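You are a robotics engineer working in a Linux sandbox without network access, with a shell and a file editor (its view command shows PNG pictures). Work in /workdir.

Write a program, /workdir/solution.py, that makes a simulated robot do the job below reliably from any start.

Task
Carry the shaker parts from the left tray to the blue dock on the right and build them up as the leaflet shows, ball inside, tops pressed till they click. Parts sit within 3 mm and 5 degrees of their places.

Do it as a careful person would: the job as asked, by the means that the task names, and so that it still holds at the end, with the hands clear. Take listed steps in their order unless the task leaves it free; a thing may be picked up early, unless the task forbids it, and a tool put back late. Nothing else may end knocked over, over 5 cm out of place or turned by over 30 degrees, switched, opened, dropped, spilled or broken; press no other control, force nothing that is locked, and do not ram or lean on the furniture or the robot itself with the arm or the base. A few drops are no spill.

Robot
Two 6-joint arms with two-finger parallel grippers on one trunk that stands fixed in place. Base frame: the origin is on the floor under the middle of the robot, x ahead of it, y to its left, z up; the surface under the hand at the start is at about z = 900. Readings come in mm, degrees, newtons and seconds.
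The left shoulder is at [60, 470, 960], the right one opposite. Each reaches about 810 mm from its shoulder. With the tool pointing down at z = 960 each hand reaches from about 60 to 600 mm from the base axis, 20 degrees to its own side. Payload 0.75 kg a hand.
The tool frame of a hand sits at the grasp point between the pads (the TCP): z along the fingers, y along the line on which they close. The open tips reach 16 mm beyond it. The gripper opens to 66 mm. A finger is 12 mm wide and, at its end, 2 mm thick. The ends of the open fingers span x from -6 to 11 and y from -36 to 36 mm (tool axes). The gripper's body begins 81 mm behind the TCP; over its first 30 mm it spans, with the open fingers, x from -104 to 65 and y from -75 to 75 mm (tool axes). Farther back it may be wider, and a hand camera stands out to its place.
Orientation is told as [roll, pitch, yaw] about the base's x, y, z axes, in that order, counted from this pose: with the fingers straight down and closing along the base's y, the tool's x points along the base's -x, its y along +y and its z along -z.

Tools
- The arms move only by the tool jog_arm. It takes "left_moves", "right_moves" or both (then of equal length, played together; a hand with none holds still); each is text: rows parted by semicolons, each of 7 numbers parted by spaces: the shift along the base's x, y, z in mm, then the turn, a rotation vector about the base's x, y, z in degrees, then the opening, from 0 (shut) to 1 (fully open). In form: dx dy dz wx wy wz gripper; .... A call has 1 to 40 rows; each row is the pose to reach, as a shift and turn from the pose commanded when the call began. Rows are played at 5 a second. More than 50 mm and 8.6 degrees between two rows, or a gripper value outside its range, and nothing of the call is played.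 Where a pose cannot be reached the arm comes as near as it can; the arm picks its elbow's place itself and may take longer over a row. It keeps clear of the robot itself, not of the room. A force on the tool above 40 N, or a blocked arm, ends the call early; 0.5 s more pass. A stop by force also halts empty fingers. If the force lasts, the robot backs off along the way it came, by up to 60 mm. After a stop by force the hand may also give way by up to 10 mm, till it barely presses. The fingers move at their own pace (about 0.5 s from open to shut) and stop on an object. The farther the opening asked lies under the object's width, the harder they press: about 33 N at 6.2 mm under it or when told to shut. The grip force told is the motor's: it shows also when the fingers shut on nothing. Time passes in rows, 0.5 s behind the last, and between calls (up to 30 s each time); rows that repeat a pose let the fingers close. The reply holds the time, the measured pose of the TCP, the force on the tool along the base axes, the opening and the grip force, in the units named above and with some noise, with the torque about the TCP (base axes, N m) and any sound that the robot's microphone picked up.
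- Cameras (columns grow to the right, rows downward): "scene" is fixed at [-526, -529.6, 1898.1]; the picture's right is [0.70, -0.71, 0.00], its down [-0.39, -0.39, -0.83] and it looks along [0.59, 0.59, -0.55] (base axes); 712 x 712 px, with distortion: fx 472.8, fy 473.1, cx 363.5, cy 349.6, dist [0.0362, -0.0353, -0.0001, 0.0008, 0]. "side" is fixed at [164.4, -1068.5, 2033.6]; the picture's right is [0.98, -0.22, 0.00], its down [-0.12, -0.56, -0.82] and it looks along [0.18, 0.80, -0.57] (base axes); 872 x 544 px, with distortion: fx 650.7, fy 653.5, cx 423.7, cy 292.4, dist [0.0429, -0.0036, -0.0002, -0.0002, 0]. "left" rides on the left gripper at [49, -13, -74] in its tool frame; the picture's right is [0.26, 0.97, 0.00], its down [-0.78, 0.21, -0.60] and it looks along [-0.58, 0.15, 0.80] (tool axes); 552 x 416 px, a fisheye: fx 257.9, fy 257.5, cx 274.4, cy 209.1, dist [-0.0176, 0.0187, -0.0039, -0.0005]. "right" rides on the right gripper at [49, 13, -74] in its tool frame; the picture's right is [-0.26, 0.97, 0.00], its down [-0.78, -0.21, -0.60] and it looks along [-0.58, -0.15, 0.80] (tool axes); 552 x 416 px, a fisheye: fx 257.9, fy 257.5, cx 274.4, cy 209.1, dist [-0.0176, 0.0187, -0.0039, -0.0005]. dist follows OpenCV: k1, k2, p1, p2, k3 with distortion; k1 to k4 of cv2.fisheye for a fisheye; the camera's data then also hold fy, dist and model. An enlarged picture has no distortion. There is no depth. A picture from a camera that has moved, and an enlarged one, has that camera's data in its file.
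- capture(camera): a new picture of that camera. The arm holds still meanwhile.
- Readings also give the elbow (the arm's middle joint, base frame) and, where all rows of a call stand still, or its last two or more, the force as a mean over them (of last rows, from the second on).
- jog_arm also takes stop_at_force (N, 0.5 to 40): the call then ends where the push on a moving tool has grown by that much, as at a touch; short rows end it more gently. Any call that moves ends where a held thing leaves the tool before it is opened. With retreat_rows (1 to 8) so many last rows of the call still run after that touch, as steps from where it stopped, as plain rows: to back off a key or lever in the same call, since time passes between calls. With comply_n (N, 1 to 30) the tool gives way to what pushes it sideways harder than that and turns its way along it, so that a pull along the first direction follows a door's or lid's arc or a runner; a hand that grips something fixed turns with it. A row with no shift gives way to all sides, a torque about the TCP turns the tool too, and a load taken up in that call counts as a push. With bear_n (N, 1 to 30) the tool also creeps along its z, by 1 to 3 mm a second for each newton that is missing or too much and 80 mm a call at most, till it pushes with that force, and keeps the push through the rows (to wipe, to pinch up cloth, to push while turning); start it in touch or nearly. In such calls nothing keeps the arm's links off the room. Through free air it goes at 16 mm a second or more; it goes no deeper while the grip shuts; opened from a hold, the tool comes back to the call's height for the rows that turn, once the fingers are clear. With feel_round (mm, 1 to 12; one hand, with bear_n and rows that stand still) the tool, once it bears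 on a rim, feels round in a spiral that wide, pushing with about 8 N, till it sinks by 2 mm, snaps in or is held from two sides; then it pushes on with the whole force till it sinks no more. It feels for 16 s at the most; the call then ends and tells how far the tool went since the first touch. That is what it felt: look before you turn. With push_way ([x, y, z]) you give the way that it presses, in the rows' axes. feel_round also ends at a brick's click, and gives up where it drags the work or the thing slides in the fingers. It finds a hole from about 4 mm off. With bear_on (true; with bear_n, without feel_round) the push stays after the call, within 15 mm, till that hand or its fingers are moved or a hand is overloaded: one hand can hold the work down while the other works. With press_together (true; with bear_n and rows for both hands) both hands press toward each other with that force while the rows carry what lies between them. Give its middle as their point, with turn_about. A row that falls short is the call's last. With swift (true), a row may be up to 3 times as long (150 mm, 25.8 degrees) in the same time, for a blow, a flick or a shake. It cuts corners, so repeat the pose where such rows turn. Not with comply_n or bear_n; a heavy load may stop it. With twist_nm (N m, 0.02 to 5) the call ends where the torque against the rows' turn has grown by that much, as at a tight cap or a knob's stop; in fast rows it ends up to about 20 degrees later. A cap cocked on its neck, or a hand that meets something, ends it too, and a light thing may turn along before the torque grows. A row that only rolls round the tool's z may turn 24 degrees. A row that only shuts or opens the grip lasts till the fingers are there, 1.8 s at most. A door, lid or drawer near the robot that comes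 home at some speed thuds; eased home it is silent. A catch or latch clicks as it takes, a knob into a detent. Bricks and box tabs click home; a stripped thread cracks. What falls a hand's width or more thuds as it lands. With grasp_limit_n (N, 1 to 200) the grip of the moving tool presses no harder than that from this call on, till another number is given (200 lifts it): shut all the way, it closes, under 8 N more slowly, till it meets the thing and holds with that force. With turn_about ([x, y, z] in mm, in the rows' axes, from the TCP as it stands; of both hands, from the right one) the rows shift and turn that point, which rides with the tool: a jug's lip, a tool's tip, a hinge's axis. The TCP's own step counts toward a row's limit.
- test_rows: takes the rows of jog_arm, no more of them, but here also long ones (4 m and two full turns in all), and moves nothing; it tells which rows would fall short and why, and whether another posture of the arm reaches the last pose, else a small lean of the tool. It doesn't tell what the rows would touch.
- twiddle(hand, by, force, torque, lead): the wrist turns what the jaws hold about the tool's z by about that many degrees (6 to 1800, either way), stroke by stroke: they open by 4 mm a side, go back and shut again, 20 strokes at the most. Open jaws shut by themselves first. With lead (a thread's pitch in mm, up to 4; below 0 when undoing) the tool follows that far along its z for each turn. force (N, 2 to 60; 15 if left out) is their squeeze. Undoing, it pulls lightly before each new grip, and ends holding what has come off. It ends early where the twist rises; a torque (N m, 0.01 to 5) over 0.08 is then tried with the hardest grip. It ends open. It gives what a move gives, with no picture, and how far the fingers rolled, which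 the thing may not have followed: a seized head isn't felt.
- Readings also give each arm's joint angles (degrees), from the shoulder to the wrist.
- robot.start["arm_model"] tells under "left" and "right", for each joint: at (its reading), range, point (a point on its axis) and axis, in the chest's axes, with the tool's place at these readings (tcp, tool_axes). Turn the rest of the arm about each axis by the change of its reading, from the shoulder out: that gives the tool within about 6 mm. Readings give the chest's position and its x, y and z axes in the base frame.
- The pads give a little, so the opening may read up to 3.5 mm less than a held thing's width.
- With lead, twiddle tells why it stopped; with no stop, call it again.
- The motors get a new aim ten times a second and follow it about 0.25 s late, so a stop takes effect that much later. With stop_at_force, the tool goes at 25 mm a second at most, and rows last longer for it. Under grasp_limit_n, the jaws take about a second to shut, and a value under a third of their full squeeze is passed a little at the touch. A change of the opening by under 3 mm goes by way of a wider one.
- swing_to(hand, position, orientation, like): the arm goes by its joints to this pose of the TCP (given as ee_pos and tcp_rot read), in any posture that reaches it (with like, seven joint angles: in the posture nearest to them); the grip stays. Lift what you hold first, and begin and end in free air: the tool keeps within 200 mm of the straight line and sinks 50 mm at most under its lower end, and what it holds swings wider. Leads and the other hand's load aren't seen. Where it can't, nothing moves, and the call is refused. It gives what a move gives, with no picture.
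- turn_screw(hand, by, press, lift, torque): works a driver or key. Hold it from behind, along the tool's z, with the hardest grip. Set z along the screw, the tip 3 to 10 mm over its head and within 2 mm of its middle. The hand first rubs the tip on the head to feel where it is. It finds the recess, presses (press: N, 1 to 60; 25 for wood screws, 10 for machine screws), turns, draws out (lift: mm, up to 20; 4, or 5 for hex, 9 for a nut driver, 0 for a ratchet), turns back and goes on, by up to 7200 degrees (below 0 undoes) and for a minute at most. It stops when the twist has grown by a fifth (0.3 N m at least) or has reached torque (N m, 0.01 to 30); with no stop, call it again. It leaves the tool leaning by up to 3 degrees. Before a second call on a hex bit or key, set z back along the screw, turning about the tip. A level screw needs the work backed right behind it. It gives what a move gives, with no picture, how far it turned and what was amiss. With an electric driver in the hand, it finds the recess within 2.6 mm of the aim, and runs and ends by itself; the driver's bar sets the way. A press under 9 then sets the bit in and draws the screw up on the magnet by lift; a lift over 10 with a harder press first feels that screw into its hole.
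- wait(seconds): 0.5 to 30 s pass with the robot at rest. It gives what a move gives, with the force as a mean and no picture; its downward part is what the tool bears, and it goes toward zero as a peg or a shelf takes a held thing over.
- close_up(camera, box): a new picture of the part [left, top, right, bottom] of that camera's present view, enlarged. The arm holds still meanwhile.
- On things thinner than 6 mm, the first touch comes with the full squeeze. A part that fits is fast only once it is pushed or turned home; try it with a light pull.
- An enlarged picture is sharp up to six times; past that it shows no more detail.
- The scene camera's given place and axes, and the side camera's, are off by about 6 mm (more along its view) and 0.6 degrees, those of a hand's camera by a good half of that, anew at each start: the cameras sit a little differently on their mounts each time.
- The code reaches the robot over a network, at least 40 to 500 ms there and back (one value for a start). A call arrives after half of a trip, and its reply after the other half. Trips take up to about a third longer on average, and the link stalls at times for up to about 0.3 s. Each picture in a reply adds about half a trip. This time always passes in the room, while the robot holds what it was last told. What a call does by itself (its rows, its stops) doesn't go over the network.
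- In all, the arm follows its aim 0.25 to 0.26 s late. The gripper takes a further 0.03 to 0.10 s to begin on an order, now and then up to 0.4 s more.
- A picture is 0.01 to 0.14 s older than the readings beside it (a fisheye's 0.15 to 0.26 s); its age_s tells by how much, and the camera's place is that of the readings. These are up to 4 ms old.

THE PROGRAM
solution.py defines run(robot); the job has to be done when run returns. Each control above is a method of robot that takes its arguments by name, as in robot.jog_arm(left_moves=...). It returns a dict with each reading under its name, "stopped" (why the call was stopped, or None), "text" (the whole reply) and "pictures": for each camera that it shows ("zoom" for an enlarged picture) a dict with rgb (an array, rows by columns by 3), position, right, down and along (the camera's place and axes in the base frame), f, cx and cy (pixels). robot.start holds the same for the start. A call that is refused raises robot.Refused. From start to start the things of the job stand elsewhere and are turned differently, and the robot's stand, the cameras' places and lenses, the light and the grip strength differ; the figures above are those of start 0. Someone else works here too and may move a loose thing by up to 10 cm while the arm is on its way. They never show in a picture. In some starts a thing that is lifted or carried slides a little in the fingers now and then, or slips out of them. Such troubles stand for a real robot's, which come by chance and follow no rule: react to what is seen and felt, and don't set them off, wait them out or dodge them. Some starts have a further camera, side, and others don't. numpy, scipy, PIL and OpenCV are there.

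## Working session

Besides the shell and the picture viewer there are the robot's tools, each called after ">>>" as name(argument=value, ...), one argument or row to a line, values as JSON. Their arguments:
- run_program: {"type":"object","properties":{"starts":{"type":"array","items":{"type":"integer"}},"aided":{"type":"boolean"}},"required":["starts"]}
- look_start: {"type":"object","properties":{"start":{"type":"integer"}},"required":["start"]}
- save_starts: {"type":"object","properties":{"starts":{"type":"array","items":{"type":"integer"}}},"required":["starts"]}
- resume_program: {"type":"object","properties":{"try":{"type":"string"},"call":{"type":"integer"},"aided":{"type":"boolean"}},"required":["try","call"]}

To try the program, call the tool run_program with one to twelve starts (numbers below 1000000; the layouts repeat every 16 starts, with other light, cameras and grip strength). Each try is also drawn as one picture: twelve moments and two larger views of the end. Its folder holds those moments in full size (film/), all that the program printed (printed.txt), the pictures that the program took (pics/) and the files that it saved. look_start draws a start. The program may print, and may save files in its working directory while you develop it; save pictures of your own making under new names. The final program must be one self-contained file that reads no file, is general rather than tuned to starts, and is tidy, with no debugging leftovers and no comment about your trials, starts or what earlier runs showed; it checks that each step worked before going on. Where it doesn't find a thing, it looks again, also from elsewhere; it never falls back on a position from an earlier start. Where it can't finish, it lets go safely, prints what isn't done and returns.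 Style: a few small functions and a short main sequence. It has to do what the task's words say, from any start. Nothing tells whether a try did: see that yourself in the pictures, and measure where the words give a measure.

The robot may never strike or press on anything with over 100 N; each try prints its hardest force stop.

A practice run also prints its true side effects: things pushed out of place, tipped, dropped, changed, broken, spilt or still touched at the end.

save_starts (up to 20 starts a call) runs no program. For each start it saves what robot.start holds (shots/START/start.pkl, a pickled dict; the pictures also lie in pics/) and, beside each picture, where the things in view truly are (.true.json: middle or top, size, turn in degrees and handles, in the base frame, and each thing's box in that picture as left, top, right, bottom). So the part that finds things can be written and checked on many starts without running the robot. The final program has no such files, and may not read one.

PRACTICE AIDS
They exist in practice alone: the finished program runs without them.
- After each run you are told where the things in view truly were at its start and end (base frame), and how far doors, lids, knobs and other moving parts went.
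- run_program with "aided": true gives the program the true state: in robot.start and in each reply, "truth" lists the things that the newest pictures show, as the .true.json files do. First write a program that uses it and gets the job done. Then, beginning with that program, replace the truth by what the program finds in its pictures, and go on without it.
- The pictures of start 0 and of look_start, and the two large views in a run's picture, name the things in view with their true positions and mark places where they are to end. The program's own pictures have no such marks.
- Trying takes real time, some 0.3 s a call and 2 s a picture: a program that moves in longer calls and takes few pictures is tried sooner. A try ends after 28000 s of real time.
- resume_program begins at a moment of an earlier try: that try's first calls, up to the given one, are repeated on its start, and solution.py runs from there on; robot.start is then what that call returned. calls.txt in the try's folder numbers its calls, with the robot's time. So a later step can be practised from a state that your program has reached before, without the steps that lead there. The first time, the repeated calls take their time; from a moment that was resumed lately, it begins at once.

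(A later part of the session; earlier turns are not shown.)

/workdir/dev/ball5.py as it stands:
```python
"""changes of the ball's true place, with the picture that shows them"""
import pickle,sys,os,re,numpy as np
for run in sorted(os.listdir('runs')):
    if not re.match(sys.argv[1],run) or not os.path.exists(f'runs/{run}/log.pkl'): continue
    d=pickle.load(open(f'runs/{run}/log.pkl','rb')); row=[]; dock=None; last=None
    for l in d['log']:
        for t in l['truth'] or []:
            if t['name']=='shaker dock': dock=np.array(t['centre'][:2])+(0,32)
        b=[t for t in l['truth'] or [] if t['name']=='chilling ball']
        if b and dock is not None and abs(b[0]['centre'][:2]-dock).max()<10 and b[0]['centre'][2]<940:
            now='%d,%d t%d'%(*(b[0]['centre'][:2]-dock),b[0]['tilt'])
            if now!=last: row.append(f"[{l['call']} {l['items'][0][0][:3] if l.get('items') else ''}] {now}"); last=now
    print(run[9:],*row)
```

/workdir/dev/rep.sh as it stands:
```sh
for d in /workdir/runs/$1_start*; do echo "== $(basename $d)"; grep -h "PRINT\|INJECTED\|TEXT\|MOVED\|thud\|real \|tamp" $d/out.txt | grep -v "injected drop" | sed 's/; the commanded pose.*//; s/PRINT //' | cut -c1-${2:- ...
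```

>>> run_program(
  starts=[8013,8052,8047,8097,8054,8028,8074,8038,8032,8003,8018,8005],
  aided=true,
)

```text
start 8013: the program ran to its end; ended at 1002 s after 741 calls; force stops 0; side effects: none; picture: runs/041_start8013/film.png
truly, at the start (base frame, mm): shaker tin middle [519.0, 508.0, 953.0], turned 141.0 degrees; chilling ball middle [344.0, 567.0, 916.0], turned 13.0 degrees; copper jigger middle [362.0, 400.0, 939.0], turned -82.0 degrees; strainer top middle [380.0, 249.0, 930.0], turned -70.0 degrees; shaker cap middle [361.0, 338.0, 915.0], turned -59.0 degrees; drying tray middle [383.0, 346.0, 906.0], turned -70.0 degrees; plastic cup middle [350.0, 611.0, 944.0], turned -90.0 degrees; plastic cup middle [460.0, 610.0, 944.0], turned 10.0 degrees; lane two send button middle [571.0, 302.0, 902.0], slid to -0.0 (shut 0.0, open 2.0); plastic cup middle [420.0, 700.0, 944.0], turned -40.0 degrees; shaker dock middle [370.0, -270.0, 920.0], turned -90.0 degrees; plastic cup middle [310.0, 710.0, 944.0], turned 60.0 degrees; sponge middle [320.0, -710.0, 916.0]; lane five send button middle [579.0, -394.0, 902.0], slid to -0.0 (shut 0.0, open 2.0); jigger middle [550.0, 730.0, 944.0], turned -90.0 degrees; lane six send button middle [613.0, -627.0, 902.0], slid to -0.0 (shut 0.0, open 2.0)
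truly, at the end (base frame, mm): shaker tin middle [371.0, -238.0, 969.0], turned 54.0 degrees; chilling ball middle [371.0, -238.0, 936.0], turned -147.0 degrees; copper jigger middle [370.0, -314.0, 951.0], turned -102.0 degrees; strainer top middle [371.0, -238.0, 1039.0], turned -125.0 degrees; shaker cap middle [371.0, -238.0, 1062.0], turned -77.0 degrees; plastic cup middle [351.0, 612.0, 944.0], turned -88.0 degrees; drying tray middle [383.0, 346.0, 906.0], turned -70.0 degrees; shaker dock middle [370.0, -270.0, 920.0], turned -90.0 degrees; plastic cup middle [460.0, 610.0, 944.0], turned 10.0 degrees; plastic cup middle [310.0, 710.0, 944.0], turned 60.0 degrees; sponge middle [320.0, -710.0, 916.0]; plastic cup middle [420.0, 700.0, 944.0], turned -40.0 degrees
truly, parts that move: lane two send button slides from 0 (shut) to 2 (open) mm: -0 at the start, -0 to -0 on the way, -0 at the end; lane five send button slides from 0 (shut) to 2 (open) mm: -0 at the start, -0 to -0 on the way, -0 at the end; lane six send button slides from 0 (shut) to 2 (open) mm: -0 at the start, -0 to -0 on the way, -0 at the end; lane four send button slides from 0 (shut) to 2 (open) mm: -0 at the start, -0 to -0 on the way, -0 at the end; lane three send button slides from 0 (shut) to 2 (open) mm: -0 at the start, -0 to -0 on the way, -0 at the end; lane one send button slides from 0 (shut) to 2 (open) mm: -0 at the start, -0 to -0 on the way, -0 at the end; shaker lid turns from 0 (shut) to 100 (open) degrees: 100 at the start, 100 to 100 on the way, 100 at the end
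Mishap: the strainer does not show where it was expected.
The shaker is built.

start 8052: the program ran to its end; ended at 1131 s after 847 calls; force stops 0; side effects: none; picture: runs/041_start8052/film.png
truly, at the start (base frame, mm): shaker tin middle [360.0, 380.0, 957.0], turned -90.0 degrees; chilling ball middle [456.0, 403.0, 920.0], turned -147.0 degrees; copper jigger middle [534.0, 162.0, 935.0], turned -84.0 degrees; strainer top middle [372.0, 227.0, 930.0], turned 91.0 degrees; shaker cap middle [285.0, 202.0, 911.0], turned 43.0 degrees; plastic cup middle [400.0, 510.0, 944.0], turned -90.0 degrees; drying tray middle [405.0, 285.0, 906.0], turned -90.0 degrees; shaker dock middle [420.0, -370.0, 920.0], turned -90.0 degrees; plastic cup middle [510.0, 510.0, 944.0], turned 10.0 degrees; plastic cup middle [360.0, 610.0, 944.0], turned 60.0 degrees; plastic cup middle [470.0, 600.0, 944.0], turned -40.0 degrees; lane one send button middle [650.0, 437.0, 902.0], slid to -0.0 (shut 0.0, open 2.0); lane two send button middle [621.0, 202.0, 902.0], slid to -0.0 (shut 0.0, open 2.0); tall glass middle [400.0, 740.0, 975.0], turned -90.0 degrees; lane five send button middle [629.0, -494.0, 902.0], slid to -0.0 (shut 0.0, open 2.0); sponge middle [370.0, -810.0, 916.0]
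truly, at the end (base frame, mm): shaker tin middle [421.0, -338.0, 969.0], turned -178.0 degrees; chilling ball middle [421.0, -338.0, 936.0], turned 109.0 degrees; copper jigger middle [421.0, -415.0, 951.0], turned -30.0 degrees; strainer top middle [421.0, -338.0, 1039.0], turned 25.0 degrees; shaker cap middle [421.0, -338.0, 1062.0], turned -60.0 degrees; plastic cup middle [400.0, 510.0, 944.0], turned -90.0 degrees; plastic cup middle [360.0, 610.0, 944.0], turned 60.0 degrees; shaker dock middle [420.0, -370.0, 920.0], turned -90.0 degrees; drying tray middle [405.0, 285.0, 906.0], turned -90.0 degrees; plastic cup middle [510.0, 510.0, 944.0], turned 10.0 degrees; plastic cup middle [470.0, 600.0, 944.0], turned -40.0 degrees; tall glass middle [400.0, 740.0, 975.0], turned -90.0 degrees
truly, parts that move: lane one send button slides from 0 (shut) to 2 (open) mm: -0 at the start, -0 to -0 on the way, -0 at the end; lane two send button slides from 0 (shut) to 2 (open) mm: -0 at the start, -0 to -0 on the way, -0 at the end; lane five send button slides from 0 (shut) to 2 (open) mm: -0 at the start, -0 to -0 on the way, -0 at the end; lane four send button slides from 0 (shut) to 2 (open) mm: -0 at the start, -0 to -0 on the way, -0 at the end; lane three send button slides from 0 (shut) to 2 (open) mm: -0 at the start, -0 to -0 on the way, -0 at the end; lane six send button slides from 0 (shut) to 2 (open) mm: -0 at the start, -0 to -0 on the way, -0 at the end
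Mishap: the jigger is not in the left hand.
Mishap: the left arm was stopped: stopped in row 2 (left hand): the held thing left the tool; the commanded pose is now the measured one.
Mishap: the right arm was stopped: stopped in row 10 (right hand): the held thing left the tool; the commanded pose is now the measured one.
The shaker is built.

start 8047: the program ran to its end; ended at 1031 s after 670 calls; force stops 0; side effects: none; picture: runs/041_start8047/film.png
truly, at the start (base frame, mm): shaker tin middle [343.0, 303.0, 957.0], turned -156.0 degrees; chilling ball middle [470.0, 307.0, 920.0], turned -164.0 degrees; copper jigger middle [562.0, 233.0, 935.0], turned -171.0 degrees; strainer top middle [370.0, 145.0, 930.0], turned -90.0 degrees; shaker cap middle [325.0, 24.0, 911.0], turned -3.0 degrees; tall glass middle [400.0, 690.0, 975.0], turned -90.0 degrees; plastic cup middle [360.0, 560.0, 944.0], turned 60.0 degrees; lid middle [580.0, 700.0, 1129.0], turned -70.0 degrees; orange juice bottle middle [580.0, 700.0, 1016.0], turned -70.0 degrees; plastic cup middle [470.0, 550.0, 944.0], turned -40.0 degrees; drying tray middle [405.0, 235.0, 906.0], turned -90.0 degrees; plastic cup middle [400.0, 460.0, 944.0], turned -90.0 degrees; lane three send button middle [607.0, -80.0, 902.0], slid to -0.0 (shut 0.0, open 2.0); jigger middle [600.0, 580.0, 944.0], turned -90.0 degrees; plastic cup middle [510.0, 460.0, 944.0], turned 10.0 degrees; lane two send button middle [621.0, 152.0, 902.0], slid to -0.0 (shut 0.0, open 2.0)
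truly, at the end (base frame, mm): shaker tin middle [421.0, -389.0, 969.0], turned 135.0 degrees; chilling ball middle [421.0, -390.0, 936.0], turned 112.0 degrees; copper jigger middle [420.0, -465.0, 951.0], turned -173.0 degrees; strainer top middle [421.0, -389.0, 1039.0], turned -135.0 degrees; shaker cap middle [421.0, -389.0, 1062.0], turned -50.0 degrees; plastic cup middle [400.0, 460.0, 944.0], turned -90.0 degrees; plastic cup middle [360.0, 560.0, 944.0], turned 60.0 degrees; shaker dock middle [420.0, -420.0, 920.0], turned -90.0 degrees; plastic cup middle [470.0, 550.0, 944.0], turned -40.0 degrees; plastic cup middle [510.0, 460.0, 944.0], turned 10.0 degrees; tall glass middle [400.0, 690.0, 975.0], turned -90.0 degrees; drying tray middle [405.0, 235.0, 906.0], turned -90.0 degrees; lid middle [580.0, 700.0, 1129.0], turned -70.0 degrees
truly, parts that move: lane three send button slides from 0 (shut) to 2 (open) mm: -0 at the start, -0 to -0 on the way, -0 at the end; lane two send button slides from 0 (shut) to 2 (open) mm: -0 at the start, -0 to -0 on the way, -0 at the end; lane four send button slides from 0 (shut) to 2 (open) mm: -0 at the start, -0 to -0 on the way, -0 at the end; lane five send button slides from 0 (shut) to 2 (open) mm: -0 at the start, -0 to -0 on the way, -0 at the end; lane six send button slides from 0 (shut) to 2 (open) mm: -0 at the start, -0 to -0 on the way, -0 at the end; lane one send button slides from 0 (shut) to 2 (open) mm: -0 at the start, -0 to -0 on the way, -0 at the end
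The shaker is built.

start 8097: the program ran to its end; ended at 1302 s after 765 calls; force stops 0; side effects: none; picture: runs/041_start8097/film.png
truly, at the start (base frame, mm): shaker tin middle [588.0, 390.0, 953.0], turned 57.0 degrees; chilling ball middle [487.0, 454.0, 920.0], turned 18.0 degrees; copper jigger middle [537.0, 42.0, 935.0], turned 157.0 degrees; strainer top middle [447.0, 254.0, 930.0], turned -135.0 degrees; shaker cap middle [376.0, 454.0, 915.0], turned 140.0 degrees; drying tray middle [447.0, 341.0, 906.0], turned -90.0 degrees; plastic cup middle [450.0, 560.0, 944.0], turned -90.0 degrees; shaker dock middle [470.0, -320.0, 920.0], turned -90.0 degrees; plastic cup middle [560.0, 560.0, 944.0], turned 10.0 degrees; plastic cup middle [410.0, 660.0, 944.0], turned 60.0 degrees; plastic cup middle [520.0, 650.0, 944.0], turned -40.0 degrees; sponge middle [420.0, -760.0, 916.0]; lane two send button middle [671.0, 252.0, 902.0], slid to -0.0 (shut 0.0, open 2.0); lane one send button middle [700.0, 487.0, 902.0], slid to -0.0 (shut 0.0, open 2.0)
truly, at the end (base frame, mm): shaker tin middle [471.0, -288.0, 969.0], turned -16.0 degrees; chilling ball middle [472.0, -287.0, 936.0], turned -155.0 degrees; copper jigger middle [470.0, -364.0, 951.0], turned 128.0 degrees; strainer top middle [471.0, -288.0, 1039.0], turned 179.0 degrees; shaker cap middle [471.0, -288.0, 1062.0], turned -82.0 degrees; plastic cup middle [450.0, 560.0, 944.0], turned -90.0 degrees; shaker dock middle [470.0, -320.0, 920.0], turned -90.0 degrees; drying tray middle [447.0, 341.0, 906.0], turned -90.0 degrees; plastic cup middle [410.0, 660.0, 944.0], turned 60.0 degrees; plastic cup middle [560.0, 560.0, 944.0], turned 10.0 degrees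; plastic cup middle [520.0, 650.0, 944.0], turned -40.0 degrees
truly, parts that move: lane two send button slides from 0 (shut) to 2 (open) mm: -0 at the start, -0 to -0 on the way, -0 at the end; lane one send button slides from 0 (shut) to 2 (open) mm: -0 at the start, -0 to -0 on the way, -0 at the end; lane four send button slides from 0 (shut) to 2 (open) mm: -0 at the start, -0 to -0 on the way, -0 at the end; lane five send button slides from 0 (shut) to 2 (open) mm: -0 at the start, -0 to -0 on the way, -0 at the end; lane three send button slides from 0 (shut) to 2 (open) mm: -0 at the start, -0 to -0 on the way, -0 at the end; lane six send button slides from 0 (shut) to 2 (open) mm: -0 at the start, -0 to -0 on the way, -0 at the end; shaker lid turns from 0 (shut) to 100 (open) degrees: 100 at the start, 100 to 100 on the way, 100 at the end
The shaker is built.

start 8054: the program ran to its end; ended at 890 s after 669 calls; force stops 0; side effects: none; picture: runs/041_start8054/film.png
truly, at the start (base frame, mm): shaker tin middle [573.0, 245.0, 953.0], turned 57.0 degrees; chilling ball middle [438.0, 339.0, 920.0], turned -12.0 degrees; copper jigger middle [288.0, 140.0, 935.0], turned -180.0 degrees; strainer top middle [417.0, 52.0, 926.0], turned -171.0 degrees; shaker cap middle [528.0, 337.0, 911.0], turned -56.0 degrees; tall glass middle [400.0, 690.0, 975.0], turned -90.0 degrees; plastic cup middle [360.0, 560.0, 944.0], turned 60.0 degrees; lid middle [580.0, 700.0, 1129.0], turned -70.0 degrees; orange juice bottle middle [580.0, 700.0, 1016.0], turned -70.0 degrees; plastic cup middle [470.0, 550.0, 944.0], turned -40.0 degrees; drying tray middle [405.0, 235.0, 906.0], turned -90.0 degrees; plastic cup middle [400.0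, 460.0, 944.0], turned -90.0 degrees; lane three send button middle [607.0, -80.0, 902.0], slid to -0.0 (shut 0.0, open 2.0); jigger middle [600.0, 580.0, 944.0], turned -90.0 degrees; plastic cup middle [510.0, 460.0, 944.0], turned 10.0 degrees; lane two send button middle [621.0, 152.0, 902.0], slid to -0.0 (shut 0.0, open 2.0)
truly, at the end (base frame, mm): shaker tin middle [421.0, -388.0, 969.0], turned -27.0 degrees; chilling ball middle [421.0, -388.0, 936.0], turned 163.0 degrees; copper jigger middle [419.0, -465.0, 951.0], turned -160.0 degrees; strainer top middle [421.0, -388.0, 1039.0], turned 146.0 degrees; shaker cap middle [421.0, -388.0, 1062.0], turned -175.0 degrees; plastic cup middle [400.0, 460.0, 944.0], turned -90.0 degrees; plastic cup middle [360.0, 560.0, 944.0], turned 60.0 degrees; shaker dock middle [420.0, -420.0, 920.0], turned -90.0 degrees; plastic cup middle [470.0, 550.0, 944.0], turned -40.0 degrees; plastic cup middle [510.0, 460.0, 944.0], turned 10.0 degrees; tall glass middle [400.0, 690.0, 975.0], turned -90.0 degrees; drying tray middle [405.0, 235.0, 906.0], turned -90.0 degrees; lid middle [580.0, 700.0, 1129.0], turned -70.0 degrees
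truly, parts that move: lane three send button slides from 0 (shut) to 2 (open) mm: -0 at the start, -0 to -0 on the way, -0 at the end; lane two send button slides from 0 (shut) to 2 (open) mm: -0 at the start, -0 to -0 on the way, -0 at the end; lane four send button slides from 0 (shut) to 2 (open) mm: -0 at the start, -0 to -0 on the way, -0 at the end; lane five send button slides from 0 (shut) to 2 (open) mm: -0 at the start, -0 to -0 on the way, -0 at the end; lane six send button slides from 0 (shut) to 2 (open) mm: -0 at the start, -0 to -0 on the way, -0 at the end; lane one send button slides from 0 (shut) to 2 (open) mm: -0 at the start, -0 to -0 on the way, -0 at the end; shaker lid turns from 0 (shut) to 100 (open) degrees: 100 at the start, 100 to 100 on the way, 100 at the end
The shaker is built.

start 8028: the program ran to its end; ended at 1209 s after 911 calls; force stops 0; side effects: none; picture: runs/041_start8028/film.png
truly, at the start (base frame, mm): shaker tin middle [309.0, 379.0, 957.0], turned 9.0 degrees; chilling ball middle [513.0, 366.0, 916.0], turned -16.0 degrees; copper jigger middle [492.0, 101.0, 935.0], turned -179.0 degrees; strainer top middle [330.0, 206.0, 930.0], turned -144.0 degrees; shaker cap middle [445.0, -11.0, 911.0], turned 32.0 degrees; drying tray middle [341.0, 296.0, 906.0], turned -91.0 degrees; lane three send button middle [557.0, -30.0, 902.0], slid to -0.0 (shut 0.0, open 2.0); plastic cup middle [350.0, 510.0, 944.0], turned -90.0 degrees; lane two send button middle [571.0, 202.0, 902.0], slid to -0.0 (shut 0.0, open 2.0); shaker dock middle [370.0, -370.0, 920.0], turned -90.0 degrees; plastic cup middle [460.0, 510.0, 944.0], turned 10.0 degrees; lane four send button middle [561.0, -261.0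, 902.0], slid to -0.0 (shut 0.0, open 2.0); plastic cup middle [310.0, 610.0, 944.0], turned 60.0 degrees
truly, at the end (base frame, mm): shaker tin middle [371.0, -338.0, 969.0], turned 12.0 degrees; chilling ball middle [372.0, -338.0, 936.0], turned -75.0 degrees; copper jigger middle [371.0, -415.0, 951.0], turned -166.0 degrees; strainer top middle [371.0, -338.0, 1039.0], turned 164.0 degrees; shaker cap middle [371.0, -338.0, 1062.0], turned 6.0 degrees; plastic cup middle [350.0, 510.0, 944.0], turned -90.0 degrees; plastic cup middle [310.0, 610.0, 944.0], turned 60.0 degrees; shaker dock middle [370.0, -370.0, 920.0], turned -90.0 degrees; drying tray middle [341.0, 296.0, 906.0], turned -91.0 degrees; plastic cup middle [460.0, 510.0, 944.0], turned 10.0 degrees; plastic cup middle [420.0, 600.0, 944.0], turned -40.0 degrees; tall glass middle [350.0, 740.0, 975.0], turned -90.0 degrees; lid middle [530.0, 750.0, 1129.0], turned -70.0 degrees
truly, parts that move: lane three send button slides from 0 (shut) to 2 (open) mm: -0 at the start, -0 to -0 on the way, -0 at the end; lane two send button slides from 0 (shut) to 2 (open) mm: -0 at the start, -0 to -0 on the way, -0 at the end; lane four send button slides from 0 (shut) to 2 (open) mm: -0 at the start, -0 to -0 on the way, -0 at the end; lane five send button slides from 0 (shut) to 2 (open) mm: -0 at the start, -0 to -0 on the way, -0 at the end; lane one send button slides from 0 (shut) to 2 (open) mm: -0 at the start, -0 to -0 on the way, -0 at the end; shaker lid turns from 0 (shut) to 100 (open) degrees: 100 at the start, 100 to 100 on the way, 100 at the end; lane six send button slides from 0 (shut) to 2 (open) mm: -0 at the start, -0 to -0 on the way, -0 at the end
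Mishap: the tin does not show where it was expected.
Mishap: the ball stayed in the hand.
The shaker is built.

start 8074: the program ran to its end; ended at 925 s after 714 calls; force stops 0; side effects: none; picture: runs/041_start8074/film.png
truly, at the start (base frame, mm): shaker tin middle [475.0, 257.0, 957.0], turned -111.0 degrees; chilling ball middle [574.0, 243.0, 920.0], turned 158.0 degrees; copper jigger middle [553.0, 13.0, 935.0], turned 98.0 degrees; strainer top middle [418.0, 80.0, 930.0], turned -111.0 degrees; shaker cap middle [513.0, 143.0, 915.0], turned -161.0 degrees; tall glass middle [450.0, 640.0, 975.0], turned -90.0 degrees; plastic cup middle [410.0, 510.0, 944.0], turned 60.0 degrees; lid middle [630.0, 650.0, 1129.0], turned -70.0 degrees; orange juice bottle middle [630.0, 650.0, 1016.0], turned -70.0 degrees; plastic cup middle [520.0, 500.0, 944.0], turned -40.0 degrees; plastic cup middle [450.0, 410.0, 944.0], turned -90.0 degrees; drying tray middle [483.0, 152.0, 906.0], turned -111.0 degrees; jigger middle [650.0, 530.0, 944.0], turned -90.0 degrees; plastic cup middle [560.0, 410.0, 944.0], turned 10.0 degrees; lane three send button middle [657.0, -130.0, 902.0], slid to -0.0 (shut 0.0, open 2.0)
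truly, at the end (base frame, mm): shaker tin middle [471.0, -438.0, 969.0], turned 145.0 degrees; chilling ball middle [475.0, -437.0, 936.0], turned 165.0 degrees; copper jigger middle [469.0, -515.0, 951.0], turned 132.0 degrees; strainer top middle [471.0, -438.0, 1039.0], turned -140.0 degrees; shaker cap middle [471.0, -438.0, 1062.0], turned 135.0 degrees; plastic cup middle [410.0, 510.0, 944.0], turned 60.0 degrees; plastic cup middle [450.0, 410.0, 944.0], turned -90.0 degrees; shaker dock middle [470.0, -470.0, 920.0], turned -90.0 degrees; tall glass middle [450.0, 640.0, 975.0], turned -90.0 degrees; plastic cup middle [520.0, 500.0, 944.0], turned -40.0 degrees; plastic cup middle [560.0, 410.0, 944.0], turned 10.0 degrees; lid middle [630.0, 650.0, 1129.0], turned -70.0 degrees
truly, parts that move: lane three send button slides from 0 (shut) to 2 (open) mm: -0 at the start, -0 to -0 on the way, -0 at the end; lane five send button slides from 0 (shut) to 2 (open) mm: -0 at the start, -0 to -0 on the way, -0 at the end; lane four send button slides from 0 (shut) to 2 (open) mm: -0 at the start, -0 to -0 on the way, -0 at the end; lane two send button slides from 0 (shut) to 2 (open) mm: -0 at the start, -0 to -0 on the way, -0 at the end; lane one send button slides from 0 (shut) to 2 (open) mm: -0 at the start, -0 to -0 on the way, -0 at the end
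Mishap: the right arm was stopped: stopped in row 3 (right hand): the held thing left the tool; the commanded pose is now the measured one.
Mishap: the strainer does not show where it was expected.
The shaker is built.

start 8038: the program ran to its end; ended at 1045 s after 696 calls; force stops 0; side effects: none; picture: runs/041_start8038/film.png
truly, at the start (base frame, mm): shaker tin middle [573.0, 245.0, 953.0], turned 57.0 degrees; chilling ball middle [438.0, 339.0, 920.0], turned -12.0 degrees; copper jigger middle [288.0, 140.0, 935.0], turned -180.0 degrees; strainer top middle [417.0, 52.0, 926.0], turned -171.0 degrees; shaker cap middle [528.0, 337.0, 911.0], turned -56.0 degrees; tall glass middle [400.0, 690.0, 975.0], turned -90.0 degrees; plastic cup middle [360.0, 560.0, 944.0], turned 60.0 degrees; lid middle [580.0, 700.0, 1129.0], turned -70.0 degrees; orange juice bottle middle [580.0, 700.0, 1016.0], turned -70.0 degrees; plastic cup middle [470.0, 550.0, 944.0], turned -40.0 degrees; drying tray middle [405.0, 235.0, 906.0], turned -90.0 degrees; lane three send button middle [607.0, -80.0, 902.0], slid to -0.0 (shut 0.0, open 2.0); plastic cup middle [400.0, 460.0, 944.0], turned -90.0 degrees; jigger middle [600.0, 580.0, 944.0], turned -90.0 degrees; lane two send button middle [621.0, 152.0, 902.0], slid to -0.0 (shut 0.0, open 2.0); plastic cup middle [510.0, 460.0, 944.0], turned 10.0 degrees
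truly, at the end (base frame, mm): shaker tin middle [421.0, -388.0, 969.0], turned -25.0 degrees; chilling ball middle [418.0, -387.0, 936.0], turned 159.0 degrees; copper jigger middle [420.0, -465.0, 951.0], turned -165.0 degrees; strainer top middle [421.0, -388.0, 1039.0], turned 142.0 degrees; shaker cap middle [421.0, -388.0, 1062.0], turned 142.0 degrees; plastic cup middle [400.0, 460.0, 944.0], turned -90.0 degrees; plastic cup middle [360.0, 560.0, 944.0], turned 60.0 degrees; shaker dock middle [420.0, -420.0, 920.0], turned -90.0 degrees; plastic cup middle [470.0, 550.0, 944.0], turned -40.0 degrees; plastic cup middle [510.0, 460.0, 944.0], turned 10.0 degrees; tall glass middle [400.0, 690.0, 975.0], turned -90.0 degrees; drying tray middle [405.0, 235.0, 906.0], turned -90.0 degrees; lid middle [580.0, 700.0, 1129.0], turned -70.0 degrees
truly, parts that move: lane three send button slides from 0 (shut) to 2 (open) mm: -0 at the start, -0 to -0 on the way, -0 at the end; lane two send button slides from 0 (shut) to 2 (open) mm: -0 at the start, -0 to -0 on the way, -0 at the end; lane four send button slides from 0 (shut) to 2 (open) mm: -0 at the start, -0 to -0 on the way, -0 at the end; lane five send button slides from 0 (shut) to 2 (open) mm: -0 at the start, -0 to -0 on the way, -0 at the end; lane six send button slides from 0 (shut) to 2 (open) mm: -0 at the start, -0 to -0 on the way, -0 at the end; lane one send button slides from 0 (shut) to 2 (open) mm: -0 at the start, -0 to -0 on the way, -0 at the end; shaker lid turns from 0 (shut) to 100 (open) degrees: 100 at the start, 100 to 100 on the way, 100 at the end
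Mishap: the tin does not show where it was expected.
The shaker is built.

start 8032: the program ran to its end; ended at 974 s after 713 calls; force stops 0; side effects: none; picture: runs/041_start8032/film.png
truly, at the start (base frame, mm): shaker tin middle [351.0, 403.0, 957.0], turned -86.0 degrees; chilling ball middle [452.0, 402.0, 920.0], turned -67.0 degrees; copper jigger middle [394.0, 336.0, 939.0], turned 103.0 degrees; strainer top middle [365.0, 209.0, 930.0], turned -6.0 degrees; shaker cap middle [574.0, 373.0, 911.0], turned 25.0 degrees; plastic cup middle [400.0, 510.0, 944.0], turned -90.0 degrees; drying tray middle [402.0, 311.0, 906.0], turned -86.0 degrees; plastic cup middle [510.0, 510.0, 944.0], turned 10.0 degrees; shaker dock middle [420.0, -370.0, 920.0], turned -90.0 degrees; plastic cup middle [360.0, 610.0, 944.0], turned 60.0 degrees; plastic cup middle [470.0, 600.0, 944.0], turned -40.0 degrees; lane one send button middle [650.0, 437.0, 902.0], slid to -0.0 (shut 0.0, open 2.0); tall glass middle [400.0, 740.0, 975.0], turned -90.0 degrees; jigger middle [600.0, 630.0, 944.0], turned -90.0 degrees; lane two send button middle [621.0, 202.0, 902.0], slid to -0.0 (shut 0.0, open 2.0); lane five send button middle [629.0, -494.0, 902.0], slid to -0.0 (shut 0.0, open 2.0)
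truly, at the end (base frame, mm): shaker tin middle [421.0, -338.0, 969.0], turned -158.0 degrees; chilling ball middle [421.0, -338.0, 936.0], turned -153.0 degrees; copper jigger middle [419.0, -414.0, 951.0], turned 99.0 degrees; strainer top middle [421.0, -338.0, 1039.0], turned -61.0 degrees; shaker cap middle [421.0, -338.0, 1062.0], turned -59.0 degrees; plastic cup middle [400.0, 510.0, 944.0], turned -90.0 degrees; plastic cup middle [360.0, 610.0, 944.0], turned 60.0 degrees; shaker dock middle [420.0, -370.0, 920.0], turned -90.0 degrees; drying tray middle [402.0, 311.0, 906.0], turned -86.0 degrees; plastic cup middle [510.0, 510.0, 944.0], turned 10.0 degrees; plastic cup middle [470.0, 600.0, 944.0], turned -40.0 degrees; tall glass middle [400.0, 740.0, 975.0], turned -90.0 degrees
truly, parts that move: lane one send button slides from 0 (shut) to 2 (open) mm: -0 at the start, -0 to -0 on the way, -0 at the end; lane two send button slides from 0 (shut) to 2 (open) mm: -0 at the start, -0 to -0 on the way, -0 at the end; lane five send button slides from 0 (shut) to 2 (open) mm: -0 at the start, -0 to -0 on the way, -0 at the end; lane four send button slides from 0 (shut) to 2 (open) mm: -0 at the start, -0 to -0 on the way, -0 at the end; lane three send button slides from 0 (shut) to 2 (open) mm: -0 at the start, -0 to -0 on the way, -0 at the end; shaker lid turns from 0 (shut) to 100 (open) degrees: 100 at the start, 100 to 100 on the way, 100 at the end
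Mishap: the tin does not show where it was expected.
The shaker is built.

start 8003: the program ran to its end; ended at 838 s after 587 calls; force stops 0; side effects: none; picture: runs/041_start8003/film.png
truly, at the start (base frame, mm): shaker tin middle [252.0, 371.0, 953.0], turned -40.0 degrees; chilling ball middle [361.0, 292.0, 920.0], turned -59.0 degrees; copper jigger middle [431.0, -8.0, 935.0], turned 92.0 degrees; strainer top middle [288.0, 87.0, 930.0], turned -110.0 degrees; shaker cap middle [362.0, 66.0, 915.0], turned -100.0 degrees; drying tray middle [341.0, 177.0, 906.0], turned -89.0 degrees; plastic cup middle [350.0, 410.0, 944.0], turned -90.0 degrees; plastic cup middle [460.0, 410.0, 944.0], turned 10.0 degrees; lane two send button middle [571.0, 102.0, 902.0], slid to -0.0 (shut 0.0, open 2.0); lane three send button middle [557.0, -130.0, 902.0], slid to -0.0 (shut 0.0, open 2.0); plastic cup middle [310.0, 510.0, 944.0], turned 60.0 degrees; plastic cup middle [420.0, 500.0, 944.0], turned -40.0 degrees; lane one send button middle [600.0, 336.0, 902.0], slid to -0.0 (shut 0.0, open 2.0)
truly, at the end (base frame, mm): shaker tin middle [371.0, -438.0, 969.0], turned 161.0 degrees; chilling ball middle [371.0, -437.0, 936.0], turned 105.0 degrees; copper jigger middle [369.0, -515.0, 951.0], turned 123.0 degrees; strainer top middle [371.0, -438.0, 1039.0], turned -168.0 degrees; shaker cap middle [371.0, -438.0, 1062.0], turned 178.0 degrees; plastic cup middle [310.0, 510.0, 944.0], turned 60.0 degrees; plastic cup middle [350.0, 410.0, 944.0], turned -90.0 degrees; shaker dock middle [370.0, -470.0, 920.0], turned -90.0 degrees; plastic cup middle [420.0, 500.0, 944.0], turned -40.0 degrees; tall glass middle [350.0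, 640.0, 975.0], turned -90.0 degrees; plastic cup middle [460.0, 410.0, 944.0], turned 10.0 degrees; lid middle [530.0, 650.0, 1129.0], turned -70.0 degrees; drying tray middle [341.0, 177.0, 906.0], turned -89.0 degrees; orange juice bottle middle [530.0, 650.0, 1016.0], turned -70.0 degrees; jigger middle [550.0, 530.0, 944.0], turned -90.0 degrees; lane four send button middle [561.0, -362.0, 902.0], slid to -0.0 (shut 0.0, open 2.0)
truly, parts that move: lane two send button slides from 0 (shut) to 2 (open) mm: -0 at the start, -0 to -0 on the way, -0 at the end; lane three send button slides from 0 (shut) to 2 (open) mm: -0 at the start, -0 to -0 on the way, -0 at the end; lane one send button slides from 0 (shut) to 2 (open) mm: -0 at the start, -0 to -0 on the way, -0 at the end; lane four send button slides from 0 (shut) to 2 (open) mm: -0 at the start, -0 to -0 on the way, -0 at the end; lane five send button slides from 0 (shut) to 2 (open) mm: -0 at the start, -0 to -0 on the way, -0 at the end
The shaker is built.

start 8018: the program ran to its end; ended at 1071 s after 762 calls; force stops 0; side effects: none; picture: runs/041_start8018/film.png
truly, at the start (base frame, mm): shaker tin middle [421.0, 320.0, 957.0], turned -156.0 degrees; chilling ball middle [514.0, 359.0, 916.0], turned 33.0 degrees; copper jigger middle [301.0, 334.0, 939.0], turned 41.0 degrees; strainer top middle [407.0, 167.0, 926.0], turned 40.0 degrees; shaker cap middle [240.0, 415.0, 911.0], turned -57.0 degrees; drying tray middle [355.0, 385.0, 906.0], turned -90.0 degrees; shaker dock middle [370.0, -270.0, 920.0], turned -90.0 degrees; plastic cup middle [350.0, 610.0, 944.0], turned -90.0 degrees; sponge middle [320.0, -710.0, 916.0]; plastic cup middle [460.0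, 610.0, 944.0], turned 10.0 degrees; lane five send button middle [579.0, -394.0, 902.0], slid to -0.0 (shut 0.0, open 2.0); lane two send button middle [571.0, 302.0, 902.0], slid to -0.0 (shut 0.0, open 2.0); plastic cup middle [310.0, 710.0, 944.0], turned 60.0 degrees; plastic cup middle [420.0, 700.0, 944.0], turned -40.0 degrees; lane six send button middle [613.0, -627.0, 902.0], slid to -0.0 (shut 0.0, open 2.0)
truly, at the end (base frame, mm): shaker tin middle [371.0, -237.0, 969.0], turned 142.0 degrees; chilling ball middle [371.0, -236.0, 936.0], turned -35.0 degrees; copper jigger middle [370.0, -315.0, 951.0], turned 152.0 degrees; strainer top middle [371.0, -237.0, 1039.0], turned 2.0 degrees; shaker cap middle [371.0, -237.0, 1062.0], turned -127.0 degrees; drying tray middle [355.0, 385.0, 906.0], turned -90.0 degrees; plastic cup middle [350.0, 610.0, 944.0], turned -90.0 degrees; shaker dock middle [370.0, -270.0, 920.0], turned -90.0 degrees; plastic cup middle [460.0, 610.0, 944.0], turned 10.0 degrees; plastic cup middle [310.0, 710.0, 944.0], turned 60.0 degrees; sponge middle [320.0, -710.0, 916.0]; plastic cup middle [420.0, 700.0, 944.0], turned -40.0 degrees; lane five send button middle [579.0, -394.0, 902.0], slid to -0.0 (shut 0.0, open 2.0)
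truly, parts that move: lane five send button slides from 0 (shut) to 2 (open) mm: -0 at the start, -0 to -0 on the way, -0 at the end; lane two send button slides from 0 (shut) to 2 (open) mm: -0 at the start, -0 to -0 on the way, -0 at the end; lane six send button slides from 0 (shut) to 2 (open) mm: -0 at the start, -0 to -0 on the way, -0 at the end; lane four send button slides from 0 (shut) to 2 (open) mm: -0 at the start, -0 to -0 on the way, -0 at the end; lane three send button slides from 0 (shut) to 2 (open) mm: -0 at the start, -0 to -0 on the way, -0 at the end; lane one send button slides from 0 (shut) to 2 (open) mm: -0 at the start, -0 to -0 on the way, -0 at the end; shaker lid turns from 0 (shut) to 100 (open) degrees: 100 at the start, 100 to 100 on the way, 100 at the end
Mishap: the left arm was stopped: stopped in row 11 (left hand): the held thing left the tool; the commanded pose is now the measured one.
The shaker is built.

start 8005: the program ran to its end; ended at 982 s after 711 calls; force stops 0; side effects: none; picture: runs/041_start8005/film.png
truly, at the start (base frame, mm): shaker tin middle [433.0, 377.0, 957.0], turned -18.0 degrees; chilling ball middle [557.0, 342.0, 916.0], turned 44.0 degrees; copper jigger middle [550.0, 192.0, 935.0], turned 174.0 degrees; strainer top middle [365.0, 181.0, 930.0], turned -89.0 degrees; shaker cap middle [406.0, 249.0, 915.0], turned -11.0 degrees; tall glass middle [400.0, 740.0, 975.0], turned -90.0 degrees; plastic cup middle [360.0, 610.0, 944.0], turned 60.0 degrees; plastic cup middle [470.0, 600.0, 944.0], turned -40.0 degrees; lid middle [580.0, 750.0, 1129.0], turned -70.0 degrees; plastic cup middle [400.0, 510.0, 944.0], turned -90.0 degrees; orange juice bottle middle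 [580.0, 750.0, 1016.0], turned -70.0 degrees; lane three send button middle [607.0, -30.0, 902.0], slid to -0.0 (shut 0.0, open 2.0); drying tray middle [398.0, 271.0, 906.0], turned -89.0 degrees; shaker dock middle [420.0, -370.0, 920.0], turned -90.0 degrees; plastic cup middle [510.0, 510.0, 944.0], turned 10.0 degrees; jigger middle [600.0, 630.0, 944.0], turned -90.0 degrees
truly, at the end (base frame, mm): shaker tin middle [421.0, -338.0, 969.0], turned -111.0 degrees; chilling ball middle [421.0, -339.0, 936.0], turned -45.0 degrees; copper jigger middle [419.0, -415.0, 951.0], turned 166.0 degrees; strainer top middle [421.0, -338.0, 1039.0], turned -151.0 degrees; shaker cap middle [421.0, -338.0, 1062.0], turned -80.0 degrees; plastic cup middle [400.0, 510.0, 944.0], turned -90.0 degrees; plastic cup middle [360.0, 610.0, 944.0], turned 60.0 degrees; shaker dock middle [420.0, -370.0, 920.0], turned -90.0 degrees; drying tray middle [398.0, 271.0, 906.0], turned -89.0 degrees; plastic cup middle [510.0, 510.0, 944.0], turned 10.0 degrees; plastic cup middle [470.0, 600.0, 944.0], turned -40.0 degrees; tall glass middle [400.0, 740.0, 975.0], turned -90.0 degrees
truly, parts that move: lane three send button slides from 0 (shut) to 2 (open) mm: -0 at the start, -0 to -0 on the way, -0 at the end; lane four send button slides from 0 (shut) to 2 (open) mm: -0 at the start, -0 to -0 on the way, -0 at the end; lane five send button slides from 0 (shut) to 2 (open) mm: -0 at the start, -0 to -0 on the way, -0 at the end; lane six send button slides from 0 (shut) to 2 (open) mm: -0 at the start, -0 to -0 on the way, -0 at the end; lane two send button slides from 0 (shut) to 2 (open) mm: -0 at the start, -0 to -0 on the way, -0 at the end; lane one send button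 slides from 0 (shut) to 2 (open) mm: -0 at the start, -0 to -0 on the way, -0 at the end
The shaker is built.
```

```bash
cd /workdir; python dev/ball5.py 041; bash dev/rep.sh 041 | grep -A3 "8028\|8074" | grep -v "tamp\|real"; python dev/bias.py 041 strainer | head -14
```

```text
8003 [354 bal] 0,1 t2 [406 str] 1,1 t2 [523 cap] 1,1 t3
8005 [353 bal] 1,0 t2 [564 cap] 2,0 t2 [594 cap] 1,-1 t3
8013 [356 bal] 1,0 t97 [630 cap] 1,0 t96
8018 [354 bal] 1,1 t1 [448 str] 1,1 t2 [484 str] 1,1 t0 [604 cap] 1,2 t1
8028 [594 bal] 2,0 t2 [716 str] 1,0 t1 [769 cap] 2,0 t1
8032 [365 bal] 1,0 t3 [454 str] 1,0 t2 [486 str] 1,0 t3
8038 [375 bal] -3,0 t2 [456 str] -3,1 t2 [555 cap] -2,0 t2 [589 cap] -2,1 t2
8047 [343 bal] 1,0 t1 [433 str] 2,-3 t12 [440 str] 0,-1 t5 [466 str] 1,-2 t7 [519 cap] 1,-2 t8 [550 cap] 1,-2 t7
8052 [343 bal] 1,0 t1
8054 [342 bal] 1,0 t4 [394 str] 1,0 t3 [425 str] 1,0 t5 [527 cap] 1,0 t4 [558 cap] 1,0 t5
8074 [323 ] 5,1 t10 [438 str] 5,0 t10 [472 str] 5,1 t10 [602 cap] 5,1 t9
8097 [385 bal] 1,0 t1 [523 str] 1,1 t1 [623 cap] 2,1 t2
== 041_start8028
[118] Mishap: the tin does not show where it was expected.
[497] Mishap: the ball stayed in the hand.
--
== 041_start8074
[318] HEARD thud jog_arm ['play', 'follow', 'move', 'bring_over'] [-3.2, 0.4, -2.1]
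[318] Mishap: the right arm was stopped: stopped in row 3 (right hand): the held thing left the tool
[380] Mishap: the strainer does not show where it was expected.
8003 [ 0.37 -0.11  0.96  0.18  0.04 -0.01  0.11  0.14  0.81 -0.11 -0.2   0.05  0.46 -0.17]
8005 [-0.    0.36  0.64  0.54 -0.13 -0.09 -0.26  0.28  0.48 -0.11  0.2   0.26  0.31 -0.6 ]
8013 [ 0.23  0.14  0.39  0.36  0.1   0.12 -0.22 -0.17  0.79  0.22 -0.26 -0.85  0.12  0.17]
8018 [ 0.23 -0.09  0.48  0.41  0.28  0.08  0.29  0.4   0.33  0.27 -1.19 -1.22  0.29 -0.15]
8028 [-0.31  0.06  0.61  0.21 -0.01  0.02 -0.19  0.08  0.79  0.06  0.38  0.07  0.57  0.03]
8032 [-0.2  -0.22  0.79  0.78 -0.24 -0.08  0.55 -0.05  0.73  0.14  0.61  0.94  0.07  0.03]
8038 [ 0.24 -0.11  0.91  0.79  0.04  0.02  0.62  0.49  0.67 -0.3  -0.37  0.04  0.56 -0.59]
8047 [ 0.35  0.37  1.34  0.74 -2.12 -0.07 -0.17  0.01  0.68 -0.09  1.97  0.32  0.52  0.11]
8052 [-0.43  0.1   0.75  0.53 -0.   -0.06  0.34  0.38  1.    0.11 -0.05 -0.17  0.66 -0.13]
8054 [-0.04  0.39  0.36  0.69  0.18  0.02  0.72  0.15  0.67 -0.02 -0.38 -0.19  0.54 -0.27]
8074 [ 0.   -0.08  0.34  0.56  0.2   0.15  0.16 -0.37  0.48 -0.05 -1.05 -0.57  0.31 -0.52]
8097 [-0.33 -0.04  0.45  0.26 -0.02 -0.03  0.14  0.48  0.86  0.1   0.19 -0.19  0.58 -0.43]
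        mean path xy | max path | hold change | final-target | base lean | held lean | final lean
strainer 12
```

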